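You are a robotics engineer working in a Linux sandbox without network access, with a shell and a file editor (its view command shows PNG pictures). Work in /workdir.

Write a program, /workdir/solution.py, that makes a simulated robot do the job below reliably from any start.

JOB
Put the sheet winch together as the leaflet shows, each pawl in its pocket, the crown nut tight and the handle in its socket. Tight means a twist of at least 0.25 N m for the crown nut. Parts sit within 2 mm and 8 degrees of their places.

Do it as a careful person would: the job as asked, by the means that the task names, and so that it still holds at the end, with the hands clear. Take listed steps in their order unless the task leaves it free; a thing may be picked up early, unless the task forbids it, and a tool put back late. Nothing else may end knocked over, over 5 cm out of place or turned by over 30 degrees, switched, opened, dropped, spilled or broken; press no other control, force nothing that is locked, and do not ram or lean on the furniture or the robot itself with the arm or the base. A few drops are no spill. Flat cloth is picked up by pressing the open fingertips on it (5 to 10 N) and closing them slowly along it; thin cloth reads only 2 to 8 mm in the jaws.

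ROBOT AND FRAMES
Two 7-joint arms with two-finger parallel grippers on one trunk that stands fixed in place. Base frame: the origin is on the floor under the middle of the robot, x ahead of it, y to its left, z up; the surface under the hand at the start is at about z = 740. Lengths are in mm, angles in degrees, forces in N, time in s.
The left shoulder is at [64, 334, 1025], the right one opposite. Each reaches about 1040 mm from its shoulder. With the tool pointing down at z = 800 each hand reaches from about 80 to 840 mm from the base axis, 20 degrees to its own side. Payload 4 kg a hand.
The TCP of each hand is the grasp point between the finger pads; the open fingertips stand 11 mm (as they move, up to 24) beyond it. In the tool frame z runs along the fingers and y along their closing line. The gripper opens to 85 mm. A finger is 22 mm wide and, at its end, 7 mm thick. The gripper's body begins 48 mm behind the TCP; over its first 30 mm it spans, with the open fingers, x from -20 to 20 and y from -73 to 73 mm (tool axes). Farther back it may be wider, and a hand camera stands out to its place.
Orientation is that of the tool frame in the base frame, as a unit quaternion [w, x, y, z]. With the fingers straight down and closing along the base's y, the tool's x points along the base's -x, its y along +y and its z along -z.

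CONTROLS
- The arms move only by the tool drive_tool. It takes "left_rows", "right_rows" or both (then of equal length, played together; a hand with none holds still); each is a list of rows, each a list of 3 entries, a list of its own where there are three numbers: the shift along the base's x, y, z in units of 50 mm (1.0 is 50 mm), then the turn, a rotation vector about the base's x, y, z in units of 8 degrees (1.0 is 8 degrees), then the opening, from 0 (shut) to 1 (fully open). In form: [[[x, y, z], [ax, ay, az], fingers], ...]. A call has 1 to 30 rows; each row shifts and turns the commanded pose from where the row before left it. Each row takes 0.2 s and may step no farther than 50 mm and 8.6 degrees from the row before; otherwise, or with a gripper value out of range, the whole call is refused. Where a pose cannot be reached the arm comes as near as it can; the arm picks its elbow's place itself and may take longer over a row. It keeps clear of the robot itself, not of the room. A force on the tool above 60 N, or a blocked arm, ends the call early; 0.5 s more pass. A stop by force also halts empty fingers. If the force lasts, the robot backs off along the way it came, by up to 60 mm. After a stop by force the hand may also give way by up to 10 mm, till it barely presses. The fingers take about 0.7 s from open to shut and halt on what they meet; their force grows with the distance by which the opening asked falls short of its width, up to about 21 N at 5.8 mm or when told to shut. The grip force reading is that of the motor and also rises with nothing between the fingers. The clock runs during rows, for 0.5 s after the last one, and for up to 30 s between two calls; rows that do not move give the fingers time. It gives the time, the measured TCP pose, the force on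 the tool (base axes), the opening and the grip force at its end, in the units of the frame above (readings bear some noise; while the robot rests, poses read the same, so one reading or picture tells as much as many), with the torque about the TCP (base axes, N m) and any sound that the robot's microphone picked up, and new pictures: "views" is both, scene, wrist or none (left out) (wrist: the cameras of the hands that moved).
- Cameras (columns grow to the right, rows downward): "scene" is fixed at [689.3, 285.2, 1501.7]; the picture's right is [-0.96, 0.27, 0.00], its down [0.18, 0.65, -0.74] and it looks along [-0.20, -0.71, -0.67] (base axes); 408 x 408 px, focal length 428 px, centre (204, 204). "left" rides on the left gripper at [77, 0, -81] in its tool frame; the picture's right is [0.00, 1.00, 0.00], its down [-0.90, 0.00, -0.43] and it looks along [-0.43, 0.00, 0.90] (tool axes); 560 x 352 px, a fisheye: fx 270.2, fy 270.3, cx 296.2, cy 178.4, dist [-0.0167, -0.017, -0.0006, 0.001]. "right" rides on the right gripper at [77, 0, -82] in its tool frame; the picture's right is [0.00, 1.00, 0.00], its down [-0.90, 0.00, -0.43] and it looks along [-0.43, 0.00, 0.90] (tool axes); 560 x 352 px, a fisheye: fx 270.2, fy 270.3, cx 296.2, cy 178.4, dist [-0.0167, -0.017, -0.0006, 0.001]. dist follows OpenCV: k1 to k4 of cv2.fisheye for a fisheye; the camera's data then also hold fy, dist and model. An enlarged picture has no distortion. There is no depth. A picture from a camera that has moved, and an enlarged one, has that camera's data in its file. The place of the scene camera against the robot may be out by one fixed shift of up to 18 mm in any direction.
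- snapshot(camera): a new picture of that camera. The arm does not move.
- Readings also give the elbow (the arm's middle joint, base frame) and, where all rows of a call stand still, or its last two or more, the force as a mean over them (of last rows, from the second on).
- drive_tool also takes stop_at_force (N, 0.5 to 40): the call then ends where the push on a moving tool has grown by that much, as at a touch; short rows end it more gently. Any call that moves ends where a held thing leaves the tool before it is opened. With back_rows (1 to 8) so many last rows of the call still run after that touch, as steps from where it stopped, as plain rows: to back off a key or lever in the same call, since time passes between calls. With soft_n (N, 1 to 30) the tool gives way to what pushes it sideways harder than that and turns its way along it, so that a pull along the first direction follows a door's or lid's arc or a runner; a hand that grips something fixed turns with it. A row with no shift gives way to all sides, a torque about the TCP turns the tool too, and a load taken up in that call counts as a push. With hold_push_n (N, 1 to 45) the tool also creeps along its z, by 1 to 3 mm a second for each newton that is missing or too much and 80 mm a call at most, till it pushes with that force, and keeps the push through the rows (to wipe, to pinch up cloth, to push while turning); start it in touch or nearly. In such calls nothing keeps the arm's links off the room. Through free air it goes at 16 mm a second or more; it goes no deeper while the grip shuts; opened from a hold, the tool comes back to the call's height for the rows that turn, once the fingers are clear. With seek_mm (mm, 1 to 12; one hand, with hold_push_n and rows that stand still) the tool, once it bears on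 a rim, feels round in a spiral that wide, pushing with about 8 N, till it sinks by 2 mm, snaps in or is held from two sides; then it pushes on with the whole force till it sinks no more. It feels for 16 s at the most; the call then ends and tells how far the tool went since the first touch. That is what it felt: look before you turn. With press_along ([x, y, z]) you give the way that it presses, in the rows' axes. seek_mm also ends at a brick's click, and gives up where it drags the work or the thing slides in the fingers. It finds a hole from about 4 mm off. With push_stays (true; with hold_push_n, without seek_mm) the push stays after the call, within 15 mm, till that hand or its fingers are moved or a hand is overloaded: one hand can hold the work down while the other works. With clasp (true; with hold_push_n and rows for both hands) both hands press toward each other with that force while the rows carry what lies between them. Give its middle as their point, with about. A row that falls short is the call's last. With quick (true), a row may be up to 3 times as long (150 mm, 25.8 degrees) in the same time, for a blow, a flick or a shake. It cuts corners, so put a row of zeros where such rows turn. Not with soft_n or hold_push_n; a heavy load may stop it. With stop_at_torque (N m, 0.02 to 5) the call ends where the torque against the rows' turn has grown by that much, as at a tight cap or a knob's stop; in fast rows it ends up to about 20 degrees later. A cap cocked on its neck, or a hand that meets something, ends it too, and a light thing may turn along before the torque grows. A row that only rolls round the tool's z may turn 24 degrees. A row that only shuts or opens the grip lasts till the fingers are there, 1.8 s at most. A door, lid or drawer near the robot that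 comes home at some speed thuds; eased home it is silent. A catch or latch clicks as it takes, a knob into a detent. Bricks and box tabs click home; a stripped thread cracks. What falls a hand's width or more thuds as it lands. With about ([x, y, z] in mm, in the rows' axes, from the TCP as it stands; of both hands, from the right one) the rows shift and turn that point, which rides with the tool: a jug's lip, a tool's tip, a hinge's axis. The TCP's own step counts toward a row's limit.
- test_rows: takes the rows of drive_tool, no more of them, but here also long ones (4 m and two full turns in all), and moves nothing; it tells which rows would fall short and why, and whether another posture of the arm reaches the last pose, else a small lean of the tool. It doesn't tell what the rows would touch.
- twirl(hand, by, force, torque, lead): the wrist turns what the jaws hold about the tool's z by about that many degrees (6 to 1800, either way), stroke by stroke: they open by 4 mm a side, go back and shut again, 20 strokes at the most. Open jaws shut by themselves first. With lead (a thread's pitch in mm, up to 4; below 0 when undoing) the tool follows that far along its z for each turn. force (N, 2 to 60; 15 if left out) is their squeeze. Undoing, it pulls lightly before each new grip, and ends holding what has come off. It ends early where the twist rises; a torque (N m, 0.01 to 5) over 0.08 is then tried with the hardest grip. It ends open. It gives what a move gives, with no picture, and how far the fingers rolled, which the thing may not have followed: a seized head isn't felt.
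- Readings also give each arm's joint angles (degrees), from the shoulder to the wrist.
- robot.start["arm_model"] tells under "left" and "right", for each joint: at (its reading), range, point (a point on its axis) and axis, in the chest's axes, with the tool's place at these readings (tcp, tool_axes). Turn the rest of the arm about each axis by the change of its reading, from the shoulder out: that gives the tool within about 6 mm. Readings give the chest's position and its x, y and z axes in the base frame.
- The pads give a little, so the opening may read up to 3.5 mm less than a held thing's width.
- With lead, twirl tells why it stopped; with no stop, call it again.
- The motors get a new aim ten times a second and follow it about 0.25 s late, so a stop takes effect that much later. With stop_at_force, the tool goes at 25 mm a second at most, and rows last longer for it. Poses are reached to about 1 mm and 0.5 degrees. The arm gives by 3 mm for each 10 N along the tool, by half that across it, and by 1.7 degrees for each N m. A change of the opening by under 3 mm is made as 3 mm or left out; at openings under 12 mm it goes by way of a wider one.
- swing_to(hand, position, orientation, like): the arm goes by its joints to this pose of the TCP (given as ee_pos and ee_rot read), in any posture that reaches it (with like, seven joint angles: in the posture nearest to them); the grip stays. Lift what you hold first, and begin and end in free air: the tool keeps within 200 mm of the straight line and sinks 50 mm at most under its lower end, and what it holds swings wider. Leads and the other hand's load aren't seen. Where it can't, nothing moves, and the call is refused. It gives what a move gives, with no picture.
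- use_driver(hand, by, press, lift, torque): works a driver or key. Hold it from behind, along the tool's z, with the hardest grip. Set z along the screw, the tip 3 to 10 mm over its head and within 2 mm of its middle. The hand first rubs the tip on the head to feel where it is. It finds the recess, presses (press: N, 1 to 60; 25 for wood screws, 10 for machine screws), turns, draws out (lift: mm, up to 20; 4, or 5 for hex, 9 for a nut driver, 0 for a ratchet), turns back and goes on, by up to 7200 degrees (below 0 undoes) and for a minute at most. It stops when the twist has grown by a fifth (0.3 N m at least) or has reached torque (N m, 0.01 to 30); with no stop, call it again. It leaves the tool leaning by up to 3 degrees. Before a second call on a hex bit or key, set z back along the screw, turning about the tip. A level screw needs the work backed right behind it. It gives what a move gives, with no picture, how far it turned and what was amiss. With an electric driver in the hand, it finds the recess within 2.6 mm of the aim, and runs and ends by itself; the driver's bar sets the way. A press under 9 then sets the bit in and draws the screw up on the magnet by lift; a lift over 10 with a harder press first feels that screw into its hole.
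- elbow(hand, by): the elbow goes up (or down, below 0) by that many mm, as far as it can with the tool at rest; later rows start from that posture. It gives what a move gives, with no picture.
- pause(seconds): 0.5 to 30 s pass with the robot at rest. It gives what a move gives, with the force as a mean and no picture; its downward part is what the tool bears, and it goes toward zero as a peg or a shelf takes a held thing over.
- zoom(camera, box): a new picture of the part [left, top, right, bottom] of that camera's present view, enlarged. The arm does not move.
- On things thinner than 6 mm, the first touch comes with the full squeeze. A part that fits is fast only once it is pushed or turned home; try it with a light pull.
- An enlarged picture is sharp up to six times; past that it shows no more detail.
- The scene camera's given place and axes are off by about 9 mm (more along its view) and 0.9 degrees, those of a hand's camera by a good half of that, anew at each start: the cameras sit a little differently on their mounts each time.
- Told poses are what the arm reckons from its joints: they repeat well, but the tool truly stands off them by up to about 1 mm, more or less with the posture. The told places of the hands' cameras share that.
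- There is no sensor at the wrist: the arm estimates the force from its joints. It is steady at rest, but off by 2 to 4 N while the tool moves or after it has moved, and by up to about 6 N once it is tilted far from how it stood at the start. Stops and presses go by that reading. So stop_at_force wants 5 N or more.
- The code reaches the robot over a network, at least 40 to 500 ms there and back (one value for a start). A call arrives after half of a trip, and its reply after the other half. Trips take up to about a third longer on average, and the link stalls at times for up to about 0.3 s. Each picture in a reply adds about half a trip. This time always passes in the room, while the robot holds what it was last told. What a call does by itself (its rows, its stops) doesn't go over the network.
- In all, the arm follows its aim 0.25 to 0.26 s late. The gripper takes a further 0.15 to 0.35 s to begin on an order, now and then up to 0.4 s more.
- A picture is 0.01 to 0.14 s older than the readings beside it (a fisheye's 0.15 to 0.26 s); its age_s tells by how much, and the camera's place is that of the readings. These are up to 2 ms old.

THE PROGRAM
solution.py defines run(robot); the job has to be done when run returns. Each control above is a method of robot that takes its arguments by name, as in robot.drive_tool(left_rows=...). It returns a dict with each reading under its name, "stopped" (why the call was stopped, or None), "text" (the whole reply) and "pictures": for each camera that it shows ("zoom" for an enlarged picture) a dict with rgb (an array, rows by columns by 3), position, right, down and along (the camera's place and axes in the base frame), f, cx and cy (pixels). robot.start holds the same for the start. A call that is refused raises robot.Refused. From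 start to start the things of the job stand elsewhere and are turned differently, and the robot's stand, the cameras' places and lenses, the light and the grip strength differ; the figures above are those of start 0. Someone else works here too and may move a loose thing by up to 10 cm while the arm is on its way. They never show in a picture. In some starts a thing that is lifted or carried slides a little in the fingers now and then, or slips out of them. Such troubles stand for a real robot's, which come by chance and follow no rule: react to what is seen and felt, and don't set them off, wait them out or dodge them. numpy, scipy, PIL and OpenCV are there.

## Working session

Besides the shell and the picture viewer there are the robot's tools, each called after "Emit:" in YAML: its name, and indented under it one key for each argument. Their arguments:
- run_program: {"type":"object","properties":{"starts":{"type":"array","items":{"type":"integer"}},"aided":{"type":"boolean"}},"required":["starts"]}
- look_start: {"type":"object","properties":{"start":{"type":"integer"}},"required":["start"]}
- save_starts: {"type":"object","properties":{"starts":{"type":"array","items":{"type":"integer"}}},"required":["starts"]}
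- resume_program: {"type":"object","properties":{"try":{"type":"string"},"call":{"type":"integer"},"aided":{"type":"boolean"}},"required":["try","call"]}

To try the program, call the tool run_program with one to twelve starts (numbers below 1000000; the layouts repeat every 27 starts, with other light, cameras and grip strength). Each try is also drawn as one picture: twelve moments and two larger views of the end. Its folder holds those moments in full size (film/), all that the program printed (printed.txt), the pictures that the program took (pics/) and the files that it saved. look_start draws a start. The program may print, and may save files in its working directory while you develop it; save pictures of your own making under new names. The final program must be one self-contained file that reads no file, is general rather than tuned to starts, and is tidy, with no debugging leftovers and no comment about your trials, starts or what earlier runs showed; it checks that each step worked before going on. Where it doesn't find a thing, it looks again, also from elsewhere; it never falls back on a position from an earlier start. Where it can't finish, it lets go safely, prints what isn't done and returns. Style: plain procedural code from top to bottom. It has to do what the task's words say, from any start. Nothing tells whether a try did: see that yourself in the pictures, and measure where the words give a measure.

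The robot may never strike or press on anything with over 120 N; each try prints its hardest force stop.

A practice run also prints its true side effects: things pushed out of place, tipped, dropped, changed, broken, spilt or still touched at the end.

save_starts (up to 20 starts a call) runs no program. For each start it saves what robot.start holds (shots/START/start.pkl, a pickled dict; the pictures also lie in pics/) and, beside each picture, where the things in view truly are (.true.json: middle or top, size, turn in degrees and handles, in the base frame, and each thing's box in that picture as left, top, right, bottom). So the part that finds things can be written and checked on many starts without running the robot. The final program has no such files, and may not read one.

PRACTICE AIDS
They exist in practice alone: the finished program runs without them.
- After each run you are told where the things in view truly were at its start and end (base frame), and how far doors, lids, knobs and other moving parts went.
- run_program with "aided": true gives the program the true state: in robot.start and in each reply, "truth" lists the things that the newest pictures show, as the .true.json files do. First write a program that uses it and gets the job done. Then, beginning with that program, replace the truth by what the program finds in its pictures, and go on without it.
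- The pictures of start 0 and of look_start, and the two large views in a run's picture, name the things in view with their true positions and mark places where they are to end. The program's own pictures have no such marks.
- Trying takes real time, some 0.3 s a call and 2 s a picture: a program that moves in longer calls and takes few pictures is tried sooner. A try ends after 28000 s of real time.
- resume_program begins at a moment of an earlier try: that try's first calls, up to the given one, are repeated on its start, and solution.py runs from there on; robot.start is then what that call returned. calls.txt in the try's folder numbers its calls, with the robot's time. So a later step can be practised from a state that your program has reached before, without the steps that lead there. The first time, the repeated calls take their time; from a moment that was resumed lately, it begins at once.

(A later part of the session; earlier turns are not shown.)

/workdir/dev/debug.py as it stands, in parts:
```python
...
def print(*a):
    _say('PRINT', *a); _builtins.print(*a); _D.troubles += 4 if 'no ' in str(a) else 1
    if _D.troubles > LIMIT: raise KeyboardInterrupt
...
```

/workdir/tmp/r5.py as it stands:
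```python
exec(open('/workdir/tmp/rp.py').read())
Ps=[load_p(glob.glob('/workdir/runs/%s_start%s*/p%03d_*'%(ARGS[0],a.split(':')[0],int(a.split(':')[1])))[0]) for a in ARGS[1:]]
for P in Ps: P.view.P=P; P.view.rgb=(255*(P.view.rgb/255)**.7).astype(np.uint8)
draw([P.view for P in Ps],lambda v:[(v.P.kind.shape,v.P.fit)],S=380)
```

Emit:
run_program:
  starts: [84,85,93,94,101,102]

```text
start 84: the program ran to its end; ended at 1088 s after 517 calls; force stops 0; side effects: none; picture: runs/025_start84/film.png
truly, at the start (base frame, mm): pawl middle [634.0, 4.0, 747.0], turned -179.0 degrees; pawl middle [580.0, -11.0, 747.0], turned -128.0 degrees; pawl middle [663.0, 187.0, 747.0], turned -130.0 degrees; pawl middle [660.0, 116.0, 747.0], turned 140.0 degrees; winch spindle middle [770.0, -280.0, 796.0], turned -90.0 degrees; thrust washer middle [760.0, 224.0, 759.0], turned -89.0 degrees; roller bearing middle [494.0, 28.0, 751.0], turned -165.0 degrees; bearing spacer middle [784.0, -187.0, 745.0], turned -32.0 degrees; roller bearing middle [540.0, -167.0, 751.0], turned -86.0 degrees; winch drum middle [648.0, 298.0, 768.0], turned 103.0 degrees; wide-bore jaw middle [497.0, -264.0, 748.0], turned -75.0 degrees; stripper ring middle [496.0, -483.0, 745.0], turned 170.0 degrees; crown jaw middle [665.0, -310.0, 747.0], turned -90.0 degrees; nylon washer middle [760.0, 145.0, 759.0], turned -90.0 degrees; feeder arm middle [793.0, -81.0, 745.0], turned -146.0 degrees; winch handle middle [590.0, -277.0, 754.0], turned -117.0 degrees
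truly, at the end (base frame, mm): pawl middle [673.0, -106.0, 776.0], turned 45.0 degrees; pawl middle [674.0, -153.0, 776.0], turned -44.0 degrees; pawl middle [627.0, -155.0, 776.0], turned -135.0 degrees; pawl middle [626.0, -107.0, 776.0], turned 135.0 degrees; winch spindle middle [650.0, -130.0, 860.0], turned -83.0 degrees; thrust washer middle [650.0, -130.0, 783.0], turned -12.0 degrees; roller bearing middle [650.0, -130.0, 828.0], turned -156.0 degrees; bearing spacer middle [650.0, -130.0, 812.0], turned -165.0 degrees; roller bearing middle [650.0, -130.0, 796.0], turned 49.0 degrees; winch drum middle [649.0, -130.0, 802.0], turned 142.0 degrees; wide-bore jaw middle [650.0, -130.0, 839.0], turned -30.0 degrees; stripper ring middle [650.0, -130.0, 841.0], turned -132.0 degrees; crown jaw middle [650.0, -130.0, 854.0], turned -65.0 degrees; nylon washer middle [650.0, -130.0, 863.0], turned -103.0 degrees; feeder arm middle [638.0, -130.0, 857.0], turned -92.0 degrees; winch handle middle [650.0, -208.0, 937.0], turned -90.0 degrees
Trying again: the handle slipped out of the fingers
Trying again: the right hand cannot look there
The winch is together.

start 85: the program ran to its end; ended at 1445 s after 622 calls; force stops 0; side effects: none; picture: runs/025_start85/film.png
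truly, at the start (base frame, mm): pawl middle [621.0, 203.0, 747.0], turned 111.0 degrees; pawl middle [526.0, 74.0, 747.0], turned 86.0 degrees; pawl middle [665.0, 184.0, 747.0], turned -162.0 degrees; pawl middle [574.0, 232.0, 747.0], turned -142.0 degrees; winch spindle middle [770.0, -230.0, 796.0], turned -90.0 degrees; thrust washer middle [763.0, 283.0, 759.0], turned -93.0 degrees; roller bearing middle [657.0, -178.0, 751.0], turned 114.0 degrees; bearing spacer middle [890.0, 326.0, 745.0], turned -164.0 degrees; roller bearing middle [918.0, 219.0, 751.0], turned 123.0 degrees; winch drum middle [620.0, 330.0, 768.0], turned -60.0 degrees; wide-bore jaw middle [836.0, -77.0, 748.0], turned -8.0 degrees; stripper ring middle [501.0, -183.0, 745.0], turned -158.0 degrees; crown jaw middle [535.0, -396.0, 747.0], turned -174.0 degrees; nylon washer middle [760.0, 195.0, 759.0], turned -90.0 degrees; feeder arm middle [612.0, 51.0, 745.0], turned -177.0 degrees; winch handle middle [586.0, -336.0, 781.0], turned 126.0 degrees
truly, at the end (base frame, mm): pawl middle [674.0, -103.0, 776.0], turned -45.0 degrees; pawl middle [674.0, -56.0, 776.0], turned 45.0 degrees; pawl middle [626.0, -57.0, 776.0], turned 135.0 degrees; pawl middle [627.0, -104.0, 776.0], turned 45.0 degrees; winch spindle middle [650.0, -80.0, 860.0], turned -84.0 degrees; thrust washer middle [650.0, -80.0, 783.0], turned -23.0 degrees; roller bearing middle [650.0, -80.0, 796.0], turned 125.0 degrees; bearing spacer middle [650.0, -80.0, 812.0], turned -84.0 degrees; roller bearing middle [650.0, -80.0, 828.0], turned 55.0 degrees; winch drum middle [650.0, -80.0, 802.0], turned -45.0 degrees; wide-bore jaw middle [650.0, -80.0, 839.0], turned 48.0 degrees; stripper ring middle [650.0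, -80.0, 841.0], turned -151.0 degrees; crown jaw middle [650.0, -80.0, 854.0], turned -166.0 degrees; nylon washer middle [650.0, -80.0, 863.0], turned -106.0 degrees; feeder arm middle [638.0, -80.0, 857.0], turned -90.0 degrees; winch handle middle [649.0, -158.0, 938.0], turned -90.0 degrees
Trying again: the pawl was not gripped
Trying again: the pawl was not gripped
Trying again: the pawl slipped out of the fingers
Trying again: the crown nut is not tight
The winch is together.

start 93: the program ran to its end; ended at 1429 s after 674 calls; force stops 0; side effects: none; picture: runs/025_start93/film.png
truly, at the start (base frame, mm): pawl middle [529.0, 212.0, 747.0], turned 98.0 degrees; pawl middle [842.0, 282.0, 747.0], turned -163.0 degrees; pawl middle [500.0, 301.0, 747.0], turned 142.0 degrees; pawl middle [616.0, 405.0, 747.0], turned 126.0 degrees; winch spindle middle [770.0, -180.0, 796.0], turned -90.0 degrees; thrust washer middle [760.0, 330.0, 759.0], turned -90.0 degrees; roller bearing middle [538.0, -72.0, 751.0], turned -61.0 degrees; bearing spacer middle [521.0, 401.0, 745.0], turned -9.0 degrees; roller bearing middle [786.0, 66.0, 751.0], turned 161.0 degrees; winch drum middle [627.0, 300.0, 768.0], turned -96.0 degrees; wide-bore jaw middle [602.0, -454.0, 748.0], turned -71.0 degrees; stripper ring middle [498.0, -247.0, 745.0], turned -150.0 degrees; crown jaw middle [621.0, -239.0, 747.0], turned 74.0 degrees; nylon washer middle [766.0, 240.0, 759.0], turned -87.0 degrees; feeder arm middle [578.0, 96.0, 745.0], turned -180.0 degrees; winch handle middle [763.0, -360.0, 782.0], turned -9.0 degrees
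truly, at the end (base frame, mm): pawl middle [673.0, -6.0, 776.0], turned 45.0 degrees; pawl middle [627.0, -54.0, 776.0], turned 45.0 degrees; pawl middle [674.0, -54.0, 776.0], turned -45.0 degrees; pawl middle [625.0, -7.0, 776.0], turned 135.0 degrees; winch spindle middle [650.0, -30.0, 860.0], turned -38.0 degrees; thrust washer middle [650.0, -30.0, 783.0], turned -137.0 degrees; roller bearing middle [650.0, -30.0, 796.0], turned 163.0 degrees; bearing spacer middle [650.0, -30.0, 812.0], turned -20.0 degrees; roller bearing middle [650.0, -30.0, 828.0], turned -105.0 degrees; winch drum middle [650.0, -30.0, 802.0], turned -81.0 degrees; wide-bore jaw middle [651.0, -30.0, 839.0], turned -24.0 degrees; stripper ring middle [650.0, -30.0, 841.0], turned -128.0 degrees; crown jaw middle [650.0, -30.0, 854.0], turned 48.0 degrees; nylon washer middle [650.0, -30.0, 863.0], turned 33.0 degrees; feeder arm middle [638.0, -30.0, 857.0], turned -91.0 degrees; winch handle middle [650.0, -108.0, 937.0], turned -90.0 degrees
Trying again: the pawl slipped out of the fingers
Trying again: the pawl is not where it was
Trying again: the nylon washer slipped out of the fingers
Trying again: the handle slipped out of the fingers
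The winch is together.

start 94: the program ran to its end; ended at 1058 s after 512 calls; force stops 0; side effects: none; picture: runs/025_start94/film.png
truly, at the start (base frame, mm): pawl middle [516.0, 282.0, 747.0], turned -120.0 degrees; pawl middle [562.0, 343.0, 747.0], turned 76.0 degrees; pawl middle [538.0, 625.0, 747.0], turned -16.0 degrees; pawl middle [375.0, 630.0, 747.0], turned -159.0 degrees; winch spindle middle [707.0, 453.0, 796.0], turned -45.0 degrees; thrust washer middle [339.0, 806.0, 759.0], turned -45.0 degrees; roller bearing middle [650.0, 637.0, 751.0], turned -136.0 degrees; bearing spacer middle [641.0, 503.0, 745.0], turned -134.0 degrees; roller bearing middle [444.0, 549.0, 751.0], turned 113.0 degrees; winch drum middle [254.0, 590.0, 768.0], turned -15.0 degrees; wide-bore jaw middle [435.0, 355.0, 748.0], turned -147.0 degrees; stripper ring middle [642.0, 159.0, 745.0], turned -111.0 degrees; crown jaw middle [621.0, 398.0, 747.0], turned -153.0 degrees; nylon washer middle [399.0, 746.0, 759.0], turned -45.0 degrees; feeder arm middle [511.0, 859.0, 745.0], turned 57.0 degrees; winch handle middle [892.0, 281.0, 800.0], turned 124.0 degrees
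truly, at the end (base frame, mm): pawl middle [517.0, 441.0, 776.0], turned -90.0 degrees; pawl middle [550.0, 474.0, 776.0], turned 0.0 degrees; pawl middle [516.0, 507.0, 776.0], turned 90.0 degrees; pawl middle [483.0, 474.0, 776.0], turned 180.0 degrees; winch spindle middle [516.0, 474.0, 860.0], turned 45.0 degrees; thrust washer middle [516.0, 474.0, 783.0], turned 93.0 degrees; roller bearing middle [516.0, 474.0, 828.0], turned -180.0 degrees; bearing spacer middle [516.0, 474.0, 812.0], turned -116.0 degrees; roller bearing middle [517.0, 474.0, 796.0], turned -72.0 degrees; winch drum middle [517.0, 474.0, 802.0], turned -117.0 degrees; wide-bore jaw middle [516.0, 474.0, 839.0], turned -32.0 degrees; stripper ring middle [516.0, 474.0, 841.0], turned -131.0 degrees; crown jaw middle [516.0, 474.0, 854.0], turned -151.0 degrees; nylon washer middle [516.0, 474.0, 863.0], turned -90.0 degrees; feeder arm middle [508.0, 466.0, 857.0], turned -47.0 degrees; winch handle middle [571.0, 419.0, 936.0], turned -44.0 degrees
The winch is together.

start 101: the program ran to its end; ended at 908 s after 476 calls; force stops 0; side effects: none; picture: runs/025_start101/film.png
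truly, at the start (base frame, mm): pawl middle [561.0, 62.0, 747.0], turned 57.0 degrees; pawl middle [480.0, -187.0, 747.0], turned -125.0 degrees; pawl middle [576.0, 127.0, 747.0], turned -154.0 degrees; pawl middle [728.0, 59.0, 747.0], turned 100.0 degrees; winch spindle middle [770.0, -180.0, 796.0], turned -90.0 degrees; thrust washer middle [760.0, 330.0, 759.0], turned -90.0 degrees; roller bearing middle [805.0, 31.0, 751.0], turned 20.0 degrees; bearing spacer middle [614.0, 186.0, 745.0], turned 87.0 degrees; roller bearing middle [499.0, 27.0, 751.0], turned 39.0 degrees; winch drum middle [556.0, 313.0, 768.0], turned -34.0 degrees; wide-bore jaw middle [668.0, -367.0, 748.0], turned 130.0 degrees; stripper ring middle [548.0, -258.0, 745.0], turned 43.0 degrees; crown jaw middle [535.0, -73.0, 747.0], turned 92.0 degrees; nylon washer middle [760.0, 245.0, 759.0], turned -90.0 degrees; feeder arm middle [809.0, 143.0, 745.0], turned -4.0 degrees; winch handle middle [601.0, -181.0, 781.0], turned -46.0 degrees
truly, at the end (base frame, mm): pawl middle [627.0, -54.0, 776.0], turned -134.0 degrees; pawl middle [626.0, -7.0, 776.0], turned 135.0 degrees; pawl middle [675.0, -53.0, 776.0], turned -45.0 degrees; pawl middle [674.0, -6.0, 776.0], turned 44.0 degrees; winch spindle middle [650.0, -30.0, 860.0], turned -40.0 degrees; thrust washer middle [650.0, -30.0, 783.0], turned 134.0 degrees; roller bearing middle [650.0, -30.0, 828.0], turned 103.0 degrees; bearing spacer middle [650.0, -30.0, 812.0], turned 91.0 degrees; roller bearing middle [650.0, -30.0, 796.0], turned -135.0 degrees; winch drum middle [649.0, -30.0, 802.0], turned 115.0 degrees; wide-bore jaw middle [649.0, -30.0, 839.0], turned 164.0 degrees; stripper ring middle [649.0, -30.0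, 841.0], turned 33.0 degrees; crown jaw middle [650.0, -30.0, 854.0], turned 138.0 degrees; nylon washer middle [650.0, -30.0, 863.0], turned -107.0 degrees; feeder arm middle [809.0, 143.0, 745.0], turned -4.0 degrees; winch handle middle [601.0, -181.0, 781.0], turned -46.0 degrees
Trying again: there is no way to take hold of the feeder arm
Trying again: there is no way to take hold of the feeder arm
Trying again: there is no way to take hold of the feeder arm
gave up (dev limit)

start 102: the program ran to its end; ended at 1137 s after 480 calls; force stops 0; side effects: none; picture: runs/025_start102/film.png
truly, at the start (base frame, mm): pawl middle [737.0, -99.0, 747.0], turned 105.0 degrees; pawl middle [563.0, -239.0, 747.0], turned 91.0 degrees; pawl middle [651.0, 100.0, 747.0], turned -170.0 degrees; pawl middle [470.0, 31.0, 747.0], turned 4.0 degrees; winch spindle middle [770.0, -280.0, 796.0], turned -90.0 degrees; thrust washer middle [760.0, 230.0, 759.0], turned -90.0 degrees; roller bearing middle [651.0, -238.0, 751.0], turned -35.0 degrees; bearing spacer middle [504.0, 164.0, 745.0], turned -131.0 degrees; roller bearing middle [850.0, 154.0, 751.0], turned -29.0 degrees; winch drum middle [615.0, 203.0, 768.0], turned 28.0 degrees; wide-bore jaw middle [763.0, -179.0, 748.0], turned 129.0 degrees; stripper ring middle [502.0, -370.0, 745.0], turned -78.0 degrees; crown jaw middle [506.0, -55.0, 747.0], turned -87.0 degrees; nylon washer middle [760.0, 148.0, 759.0], turned -91.0 degrees; feeder arm middle [622.0, 13.0, 745.0], turned 106.0 degrees; winch handle middle [744.0, -363.0, 800.0], turned 180.0 degrees
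truly, at the end (base frame, mm): pawl middle [674.0, -106.0, 776.0], turned 46.0 degrees; pawl middle [675.0, -153.0, 776.0], turned -45.0 degrees; pawl middle [626.0, -106.0, 776.0], turned 135.0 degrees; winch spindle middle [650.0, -130.0, 860.0], turned -103.0 degrees; thrust washer middle [650.0, -130.0, 783.0], turned 136.0 degrees; roller bearing middle [650.0, -130.0, 796.0], turned -167.0 degrees; bearing spacer middle [650.0, -130.0, 812.0], turned -168.0 degrees; roller bearing middle [650.0, -130.0, 828.0], turned -45.0 degrees; winch drum middle [650.0, -130.0, 802.0], turned 68.0 degrees; wide-bore jaw middle [650.0, -130.0, 839.0], turned 104.0 degrees; stripper ring middle [650.0, -130.0, 841.0], turned -59.0 degrees; crown jaw middle [650.0, -130.0, 854.0], turned -113.0 degrees; nylon washer middle [650.0, -130.0, 863.0], turned -158.0 degrees; feeder arm middle [638.0, -130.0, 857.0], turned -92.0 degrees; winch handle middle [651.0, -208.0, 937.0], turned -90.0 degrees; crown nut middle [650.0, -130.0, 880.0], turned 174.0 degrees
The winch is together.
```

```bash
cd /workdir; export OMP_NUM_THREADS=1; grep -A60 "STEP 15" runs/025_start85/log.txt | grep -v -E "review|align|slid" | head -24 | cut -d' ' -f2,4- | cut -c1-170; python tmp/t9.py "025_start101:feeder arm"; grep -E "seat pawl|STEP [0-4]" runs/025_start85/log.txt runs/025_start93/log.txt | cut -c6-90; ls start0 start0/pics pics | head -30
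```

```text
c571 STEP 15 crown nut 430
c571 plan crown nut right cost 3.13 w 44.6 lean 0 0 hold [ 0.   0.  19.1] at [ 656.5 -257.2  764.2] to [648.7 -79.8 880.2] [-0.  0.  1.]
c574 call swing_to None
c577 v074 pick crown nut 0.75 [ 1.3 -0.2 -0.6] [ 0.1 -0.1  6.2]
c579 grip 42.7 44.6 [-0.4  0.7  0.2]
c583 v075 held crown nut 0.61 [-0.6  0.7 -0.4] [-0.   0.4 -0.7]
c586 v076 held crown nut 0.56 [-0.2 -0.2  0.2] [ 0.   0.6 -0.7]
c586 lowered [-0.7 -0.4 -1.1]
c589 v077 seat crown nut 0.7 [-0.2 -0.5 -0.3] [0.2 0.4 8.9]
c593 twirl None [ 0.5 -0.6 -2.1]
c594 call twirl the grip shut on nothing
c594 twirl the grip shut on nothing [ 1.3 -0.9  2.6]
c597 v078 seat crown nut 0.72 [-0.4 -0.3 -0.9] [-0.2 -0.2 -7.3]
c597 PRINT Trying again: the crown nut is not tight
c601 call twirl the twist at the wrist rose to the torque asked for
c601 twirl the twist at the wrist rose to the torque asked for [ 0.4 -0.5  1. ]
c604 v079 seat crown nut 0.72 [-0.4  0.1 -1.1] [-0.1  0.   4.6]
c604 STEP 16 handle 430
c604 plan handle right cost 0.98 w 24.88 lean 0 5 hold [ 1.   0.  -9.6] at [ 583.  -335.4  770.5] to [648.7 -79.8 907.7] [ 0. -0.  1.]
c607 v080 pick handle 0.56 [ 1.4  0.2 -0.1] [ 0.6 -0.7  0. ]
c609 grip 25.2 24.88 [ 0.   0.4 -0.1]
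c614 v081 held handle 0.43 [ 0.1 -0.1 -0.1] [ 0.5  0.5 -0. ]
c617 v082 held handle 0.4 [-0.  -1.  -0.3] [ 2.  -0.4 -0.1]
c617 lowered [ 0.2 -0.   2.1]
feeder arm bench [159.8 173.    5.3] low 0.0 x [ 0.1  0.9 -0.4] base [650.8 -29.1] [('racks', 0)]
   w 46.0 [0.  0.  4.5] 2768 l 0 room -99.0/0 | r 0 room -99.0/0
   w 46.0 [0.  0.  4.5] 2166 l 144 room -0.1/0 | r 22 room -5.4/1
   w 46.0 [0.  0.  4.5] 2162 l 39 room 0.1/1 | r 0 room -99.0/0
   w 46.0 [0.  0.  4.5] 1010 l 36 room -1.5/0 | r 0 room -99.0/0
   w 46.0 [0.  0.  4.5] 940 l 2 room -0.9/2 | r 0 room -99.0/0
   w 18.0 [-35.    0.    4.5] 1420 l 0 room -99.0/0 | r 0 room -99.0/0
   w 70.0 [-12.    0.    4.5] 2676 l 0 room -99.0/0 | r 0 room -99.0/0
   w 9.0 [-24.    0.    4.5] 1838 l 0 room -99.0/0 | r 0 room -99.0/0
   w 9.0 [ 0.  18.   4.5] 2328 l 0 room -99.0/0 | r 0 room -99.0/0
   w 9.0 [  0.  -17.    4.5] 2646 l 0 room -99.0/0 | r 0 room -99.0/0
025_start85/log.txt: 261 c96 t115 STEP 0 pawl 405
025_start85/log.txt: 305 c113 t189 v010 seat pawl 0.0 [0. 0. 0.] [0. 0. 0.]
025_start85/log.txt: 320 c124 t210 v011 seat pawl 0.54 [ 0.3  0.3 -0.2] [-0.2  0.5  0
025_start85/log.txt: 320 c124 t210 STEP 1 pawl 405
025_start85/log.txt: 639 c290 t516 v019 seat pawl 0.0 [0. 0. 0.] [0. 0. 0.]
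025_start85/log.txt: 655 c299 t533 v020 seat pawl 0.5 [-0.2  0.3  0.1] [-0.2 -0.3  0.
025_start85/log.txt: 655 c299 t533 STEP 2 pawl 430
025_start85/log.txt: 696 c316 t574 v023 seat pawl 0.0 [0. 0. 0.] [0. 0. 0.]
025_start85/log.txt: 717 c328 t600 v024 seat pawl 0.52 [-0.2 -0.3 -0.1] [ 0.2  0.2 -0
025_start85/log.txt: 717 c328 t600 STEP 3 pawl 430
025_start85/log.txt: 829 c380 t712 v029 seat pawl 0.0 [0. 0. 0.] [0. 0. 0.]
025_start85/log.txt: 844 c389 t729 v030 seat pawl 0.58 [ 0.1  0.3 -0.2] [1.1 0.6 0. ]
025_start85/log.txt: 844 c389 t729 STEP 4 spindle 430
025_start85/log.txt:1087 c489 t982 STEP 10 wide-bore jaw 430
025_start85/log.txt:1123 c507 t1029 STEP 11 stripper ring 430
025_start85/log.txt:1152 c522 t1062 STEP 12 crown jaw 430
025_start85/log.txt:1183 c537 t1097 STEP 13 nylon washer 430
025_start85/log.txt:1224 c555 t1141 STEP 14 feeder arm 430
025_start85/log.txt:1262 c571 t1181 STEP 15 crown nut 430
025_start85/log.txt:1493 c604 t1397 STEP 16 handle 430
025_start93/log.txt: 224 c97 t95 STEP 0 pawl 393
025_start93/log.txt: 265 c111 t154 v010 seat pawl 0.0 [0. 0. 0.] [0. 0. 0.]
025_start93/log.txt: 285 c125 t185 v011 seat pawl 0.45 [ 0.2  0.  -0.2] [-0.2  0.1  0
025_start93/log.txt: 285 c125 t185 STEP 1 pawl 393
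025_start93/log.txt: 622 c277 t456 v019 seat pawl 0.65 [ 0.2 -0.2  0.1] [ 0.3  0.5 -0
025_start93/log.txt: 622 c277 t456 STEP 2 pawl 465
025_start93/log.txt: 662 c294 t493 v022 seat pawl 0.0 [0. 0. 0.] [0. 0. 0.]
025_start93/log.txt: 685 c307 t520 v023 seat pawl 0.44 [-1.  -0.1  0.1] [0.5 0.7 0.2]
025_start93/log.txt: 685 c307 t520 STEP 3 pawl 465
025_start93/log.txt: 862 c393 t689 v030 seat pawl 0.0 [0. 0. 0.] [0. 0. 0.]
025_start93/log.txt: 886 c407 t718 v031 seat pawl 0.45 [ 0.6 -0.1 -0.3] [-0.1  0.4 -0
025_start93/log.txt: 886 c407 t718 STEP 4 spindle 465
025_start93/log.txt:1118 c509 t958 STEP 10 wide-bore jaw 465
025_start93/log.txt:1151 c526 t995 STEP 11 stripper ring 465
025_start93/log.txt:1181 c541 t1026 STEP 12 crown jaw 465
025_start93/log.txt:1211 c556 t1056 STEP 13 nylon washer 465
025_start93/log.txt:1282 c590 t1124 STEP 14 feeder arm 465
025_start93/log.txt:1318 c606 t1162 STEP 15 crown nut 465
025_start93/log.txt:1524 c632 t1346 STEP 16 handle 465
pics:

start0:
pics

start0/pics:
000_left.json
000_left.png
000_right.json
000_right.png
000_scene.json
000_scene.png
```

```bash
cd /workdir; export OMP_NUM_THREADS=1; grep -h " twirl " runs/02[125]*/log.txt | grep -v call | cut -d' ' -f5- | cut -c1-90 | sed 's/the twist at the wrist rose to the torque asked for/TIGHT/' | paste - - - - | head; grep -E "pick pawl|plan pawl|ASIDE" runs/025_start85/log.txt | cut -c1-70; python tmp/r5.py 025 85:8 85:17 85:18 85:30 >/dev/null; ls runs | head -30 | tr '\n' ' '
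```

```text
twirl None [ 0.2  0.4 -1.6]	None [-0.2 -0.  -3.9]	TIGHT [ 0.  -0.1 -3.9]	None [ 0.1  0.2 -1.7]
None [-0.5  0.1 -3.5]	TIGHT [-0.3  0.3 -3.2]	None [ 0.3  0.1 -2.4]	TIGHT [ 0.4  0.2 -4.2]
None [ 0.1  0.3 -2.3]	None [ 0.2  0.1 -4.9]	TIGHT [ 0.2 -0.  -4.1]	None [-0.1 -0.2 -3.2]
TIGHT [-0.2 -0.3 -4.9]	None [-0.2  0.3 -2.1]	TIGHT [ 0.1  0.3 -5.4]	None [ 1.   0.6 -3. ]
None [ 1.4  1.4 -5.2]	TIGHT [ 1.5  0.6 -5.3]	None [-0.3 -0.2 -4.7]	None [-0.8 -0.3 -7.8]
TIGHT [-1.6 -0.4 -7.4]	None [-0.8 -0.4 -2.8]	None [-0.9 -0.2 -5.5]	TIGHT [-1.  -0.4 -5.4]
None [-0.8 -0.1 -2.6]	TIGHT [-0.3 -0.  -4.7]	None [ 0.3  0.3 -1.7]	None [-0.1  0.3 -4.1]
TIGHT [-0.3  0.4 -3.6]	None [ 0.1 -0.5 -3.6]	TIGHT [ 0.1 -0.5 -5.6]	None [ 0.5 -0.6 -2.1]
the grip shut on nothing [ 1.3 -0.9  2.6]	TIGHT [ 0.4 -0.5  1. ]	None [ 0.3 -0.2 -2.7]	TIGHT [ 0.8  0.2 -4.8]
None [ 0.4  0.1 -1.3]	TIGHT [ 0.2  0.9 -2.6]		
 262 c96 t115 plan pawl right cost 5.48 w 23.0 lean 0 0 hold [ 4.   0.
 284 c102 t162 v008 pick pawl 0.57 [ 0.7  0.1 -0. ] [-0.1  0.1  0. ]
 320 c124 t210 plan pawl right cost 6.68 w 23.0 lean 21 22 hold [-9.  
 324 c127 t216 v012 pick pawl 0.49 [-1.7 -1.1 -0. ] [-0.1  0.4 -0.6]
 353 c143 t251 plan pawl right cost 7.74 w 23.0 lean 22 22 hold [ 9.  
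 364 c149 t270 v013 pick pawl 0.49 [-0.8 -0.5  0. ] [-0.1 -0.   2.1]
 456 c219 t336 plan pawl right cost 7.02 w 23.0 lean 9 10 hold [-0.   
 477 c224 t365 v014 pick pawl 0.5 [-0.6 -1.3  0. ] [-0.   0.1  2.5]
 518 c240 t397 ASIDE pawl left cost 8.11 w 12.0 lean 0 0 hold [-5.5  0
 528 c243 t409 v015 pick pawl 0.61 [-0.1 -0.1 -0.1] [-0.  -0.1 -1.4]
 595 c272 t470 plan pawl right cost 4.7 w 23.0 lean 0 0 hold [ 4.   0.
 612 c279 t490 v017 pick pawl 0.38 [ 0.1 -1.5  0. ] [-0.   0.1  0.9]
 655 c299 t533 plan pawl left cost 4.65 w 23.0 lean 0 0 hold [ 4.   0.
 668 c305 t548 v021 pick pawl 0.55 [-0.1 -0.  -0. ] [-0.1  0.1  1. ]
 717 c328 t600 ASIDE pawl left cost 14.62 w 23.0 lean 1 61 hold [-7.  
 728 c333 t611 v025 pick pawl 0.48 [ 0.5 -0.1 -0. ] [-0.1  0.1 -0.5]
 790 c363 t672 plan pawl right cost 4.53 w 23.0 lean 0 0 hold [ 4.   0
 800 c368 t684 v027 pick pawl 0.59 [-0.8 -0.7 -0. ] [-0.   0.1  2.2]
002_start0 004_start9 005_start9 006_start4 007_start4 008_start4 009_start4 010_start4 011_start4 012_start4 013_start27 013_start31 014_start27 014_start32 015_start28 015_start33 015_start34 015_start35 015_start36 015_start37 015_start40 015_start41 015_start46 015_start48 015_start49 015_start52 016_start37 017_start32 018_start31 018_start32 
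```

View /workdir/tmp/m.png

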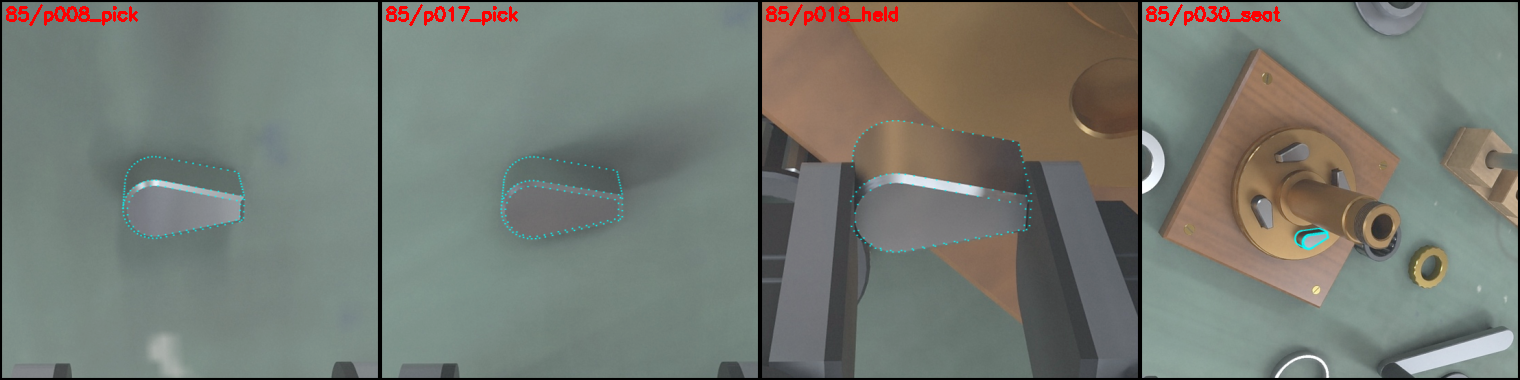

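```bash
cd /workdir; cat > tmp/gs.py <<'E'
import glob,sys,re,collections
S=collections.Counter()
for f in sorted(sum((glob.glob('runs/%s*/log.txt'%a) for a in sys.argv[1:]),[])):
    plan=None
    for l in open(f):
        l=re.sub(r'\[ ','[',re.sub(' +',' ',l.strip())); w=l.split(' ',3)
        if len(w)<4: continue
        t=w[3]
        if t.startswith(('plan','ASIDE')): plan=t; g=pk=''; c0=int(w[1][1:]); last=''; S[re.split(' left| right',t)[0].split(' ',1)[1]]+=1; held=0
        if ' pick ' in t: pk=t.split()[0]
        if ' held ' in t: held+=1
        if t.startswith('grip'): g=t; c0=int(w[1][1:])
        if t.startswith('call drive'): last=t[24:34]
        if 'Trying' in t and plan and ('slipped' in t or 'gripped' in t):
            print(f[5:8],f.split('start')[1][:-8],pk,re.sub(r'(left|right) cost \S+ ','',plan.split(' at ')[0]),'|',g,'|','SLIP +%d %s h%d'%(int(w[1][1:])-c0,last,held) if 'slip' in t else 'MISS')
print(S)
E
python tmp/gs.py 019 021 022 025
```

```text
019 27 v039 plan roller bearing w 41.0 lean 29 30 hold [0. 0. 22.6] | grip 0.0 41.0 [0.3 -0.3 0.4] | MISS
019 31 v060 plan handle w 24.4 lean 0 5 hold [12.9 0. -10.6] | grip 24.7 24.4 [-0.3 0.4 -0.6] | SLIP +3 in row 8 ( h1
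019 36 v038 plan roller bearing w 41.0 lean 29 29 hold [0. 0. 20.9] | grip 40.3 41.0 [-0. -0.8 0.3] | SLIP +3 in row 5 ( h1
019 36 v068 plan handle w 24.4 lean 0 0 hold [15.3 0. -16.4] | grip 24.8 24.4 [-0.6 0.5 1.1] | SLIP +3 in row 21  h1
019 36 v072 plan handle w 24.4 lean 0 0 hold [15.3 0. -16.4] | grip 24.8 24.4 [-0. 0.2 -0.4] | SLIP +1 in row 9 ( h1
019 41 v033 plan bearing spacer w 39.0 lean 45 44 hold [9. 0. 21.1] | grip 37.7 39.0 [0.2 0.1 0.7] | SLIP +1 in row 8 ( h1
021 55 v022 plan spindle w 20.0 lean 10 9 hold [6.5 0. 56.8] | grip 19.5 20.0 [-0.3 0.6 0.2] | SLIP +3 in row 14  h1
021 57 v009 plan pawl w 23.0 lean 0 0 hold [4. 0. 24.2] | grip 0.0 23.0 [0.1 -0.1 0.4] | MISS
021 61 v040 plan roller bearing w 41.0 lean 44 45 hold [7. 0. 19.6] | grip 40.9 41.0 [-0.3 -0.6 -0.2] | SLIP +3 in row 6 ( h1
021 61 v071 plan stripper ring w 59.6 lean 0 0 hold [0. 0. 16.2] | grip 59.5 59.6 [-0.1 -0.1 0.1] | SLIP +3 in row 4 ( h1
021 61 v072 plan stripper ring w 59.6 lean 0 0 hold [0. 0. 16.2] | grip 59.5 59.6 [0.7 -0.3 0.2] | SLIP +1 in row 8 ( h1
021 61 v090 plan crown nut w 44.6 lean 0 0 hold [0. 0. 19.1] | grip 44.1 44.6 [-0.2 0.2 1.1] | SLIP +3 in row 10  h1
021 65 v012 plan pawl w 23.0 lean 21 21 hold [-9. 0. 26.2] | grip 22.8 23.0 [0.7 0. 0.9] | SLIP +4 in row 8 ( h1
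021 65 v017 ASIDE pawl w 21.61 lean 6 45 hold [4.1 0.2 22.2] | grip 0.0 21.61 [2. 1.1 6.2] | MISS
021 65 v026 ASIDE pawl w 21.61 lean 2 58 hold [-4. -0.2 23. ] | grip 0.0 21.61 [0.6 -2.1 7.9] | MISS
021 65 v027 ASIDE pawl w 23.15 lean 1 61 hold [-7. -0.2 21.6] | grip 0.0 23.15 [1.8 1.3 7.9] | MISS
021 65 v028 ASIDE pawl w 23.15 lean 2 61 hold [-7. -0.2 22.9] | grip 22.8 23.15 [0.7 0.1 0.4] | SLIP +1 in row 8 ( h1
022 100 v049 plan wide-bore jaw w 52.0 lean 0 0 hold [0. 0. 18.8] | grip 51.2 52.0 [-0.5 -0.6 -0.2] | SLIP +1 in row 8 ( h1
022 96 v012 plan pawl w 23.0 lean 0 0 hold [4. 0. 24.2] | grip 0.0 23.0 [-0.1 -0.4 0.1] | MISS
022 96 v060 plan nylon washer w 48.0 lean 15 15 hold [-7. 0. 18.5] | grip 8.3 48.0 [0.6 1.4 2.7] | MISS
022 97 v009 plan pawl w 23.0 lean 0 0 hold [4. 0. 24.2] | grip 0.0 23.0 [1. 0.5 0.2] | MISS
022 97 v018 plan pawl w 23.0 lean 0 0 hold [4. 0. 24.2] | grip 22.9 23.0 [-0.4 -0.1 1.1] | SLIP +4 in row 5 ( h1
022 97 v024 ASIDE pawl w 21.61 lean 4 65 hold [-9. 0.2 23. ] | grip 23.2 21.61 [0.8 -0.2 0.1] | SLIP +5 in row 18  h1
022 97 v073 plan feeder arm w 18.0 lean 12 10 hold [27.4 0. 31.2] | grip 18.0 18.0 [-0.2 -0.1 -0.2] | SLIP +1 in row 8 ( h1
025 84 v073 plan handle w 11.0 lean 3 90 hold [3.3 -26.5 17.5] | grip 10.8 11.0 [0.3 0.3 -0. ] | SLIP +1 in row 8 ( h1
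025 85 v012 plan pawl w 23.0 lean 21 22 hold [-9. 0. 26.2] | grip 0.0 23.0 [0.3 0.5 1.9] | MISS
025 85 v013 plan pawl w 23.0 lean 22 22 hold [9. 0. 26.2] | grip 0.0 23.0 [0.4 -0.8 1.4] | MISS
025 85 v014 plan pawl w 23.0 lean 9 10 hold [-0. 0. 26.2] | grip 22.8 23.0 [0.2 0.5 0.7] | SLIP +3 in row 1 ( h1
025 93 v012 ASIDE pawl w 23.0 lean 15 15 hold [-4. 0. 22.5] | grip 22.8 23.0 [-0. -0.3 0.1] | SLIP +3 in row 19  h1
025 93 v068 plan nylon washer w 48.0 lean 5 4 hold [0. 0. 18.5] | grip 47.9 48.0 [0.3 -0.8 0.8] | SLIP +3 in row 6 ( h1
025 93 v082 plan handle w 25.4 lean 0 4 hold [19. 0. -6.] | grip 25.8 25.4 [-0.1 -0.6 0.1] | SLIP +1 in row 6 ( h1
Counter({'pawl': 131, 'roller bearing': 53, 'handle': 41, 'feeder arm': 28, 'wide-bore jaw': 25, 'stripper ring': 25, 'spindle': 24, 'bearing spacer': 24, 'drum': 24, 'nylon washer': 24, 'thrust washer': 23, 'crown jaw': 22, 'crown nut': 22})
```

```bash
cd /workdir; export OMP_NUM_THREADS=1; sed -n '/STEP 1 /,/STEP 2 /p' runs/025_start85/log.txt | grep -v -E "review [^p]|align" | sed 's/  */ /g; s/\[ /[/g; s/^ //' | cut -d' ' -f2,4- | cut -c1-150 | head -34; sed -n '/STEP 13 /,/STEP 14 /p' runs/022_start96/log.txt | grep -v -E "review [^n]|align" | sed 's/  */ /g; s/\[ /[/g; s/^ //' | cut -d' ' -f2,4- | cut -c1-150 | head -9; python tmp/r5.py 025 85:12 85:13 85:14 >/dev/null
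```

```text
c124 STEP 1 pawl 405
c124 plan pawl right cost 6.68 w 23.0 lean 21 22 hold [-9. 0. 26.2] at [662.1 183.5 774.7] to [672.4 -103.5 767.7] [-0. -0. 1.]
c127 v012 pick pawl 0.49 [-1.7 -1.1 -0. ] [-0.1 0.4 -0.6]
c129 grip 0.0 23.0 [0.3 0.5 1.9]
c131 PRINT Trying again: the pawl was not gripped
c140 call elbow None
c143 review pawl [572.9 231.7 747.3] up [0. -0. 1.] 0.48 0
c143 review pawl [619.6 203.4 747. ] up [-0. -0. 1.] 0.5 0
c143 found pawl [662.8 212.3 747. ] up [-0. 0. 1.] 0.43 0
c143 NO PLAN pawl True
c143 plan pawl right cost 7.74 w 23.0 lean 22 22 hold [9. 0. 26.2] at [661.4 212.2 774.7] to [672.4 -103.5 767.7] [-0. -0. 1.]
c149 v013 pick pawl 0.49 [-0.8 -0.5 0. ] [-0.1 -0. 2.1]
c151 call drive_tool stopped in row 2 (right hand): the held thing left the tool; the commanded pose is now the measured one
c151 grip 0.0 23.0 [0.4 -0.8 1.4]
c153 PRINT Trying again: the pawl was not gripped
c219 review pawl [572.3 231.9 747.1] up [0. 0. 1.] 0.39 0
c219 review pawl [619.6 203.5 747. ] up [-0. 0. 1.] 0.37 0
c219 found pawl [668.4 235.7 747. ] up [-0. 0. 1.] 0.39 0
c219 NO PLAN pawl True
c219 NO PLAN pawl True
c219 plan pawl right cost 7.02 w 23.0 lean 9 10 hold [-0. 0. 26.2] at [568.5 229.3 772.9] to [672.4 -103.5 767.7] [-0. -0. 1.]
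c224 v014 pick pawl 0.5 [-0.6 -1.3 0. ] [-0. 0.1 2.5]
c226 grip 22.8 23.0 [0.2 0.5 0.7]
c229 call drive_tool stopped in row 1 (right hand): the held thing left the tool; the commanded pose is now the measured one
c229 PRINT Trying again: the pawl slipped out of the fingers
c240 review pawl [668.2 235.8 747.2] up [0. 0. 1.] 0.32 0
c240 review pawl [619.4 203.5 747.1] up [-0. 0. 1.] 0.4 0
c240 found pawl [554.7 227.5 744.4] up [1. -0.2 0. ] 0.47 0
c240 NO PLAN pawl True
c240 NO PLAN pawl True
c240 NO PLAN pawl True
c240 ASIDE pawl left cost 8.11 w 12.0 lean 0 0 hold [-5.5 0. 21.5] at [624.5 205.5 768.6] to [518.5 19.7 739.7] [-0. -0. 1.]
c243 v015 pick pawl 0.61 [-0.1 -0.1 -0.1] [-0. -0.1 -1.4]
c245 grip 11.9 12.0 [-0.1 0.8 0.4]
c431 STEP 13 nylon washer 445
c431 plan nylon washer left cost 7.57 w 48.0 lean 15 15 hold [-7. 0. 18.5] at [760.1 139.8 779.4] to [648.5 -129.6 865.7] [0. -0. 1.]
c436 v060 pick nylon washer 0.81 [-0.2 0. -0.2] [-0. -0.1 -0.1]
c438 grip 8.3 48.0 [0.6 1.4 2.7]
c440 PRINT Trying again: the nylon washer was not gripped
c449 found nylon washer [758.5 159.9 756.6] up [-0. -0.3 1. ] 0.63 1
c449 plan nylon washer left cost 9.63 w 48.0 lean 2 14 hold [-9. 0. 18.5] at [758.4 169.6 774.8] to [648.5 -129.6 865.7] [-0. -0. 1.]
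c452 v061 pick nylon washer 0.81 [0.8 0.1 0.2] [-0.2 0. -0.5]
c454 grip 47.3 48.0 [-0.4 0.5 0.3]
```

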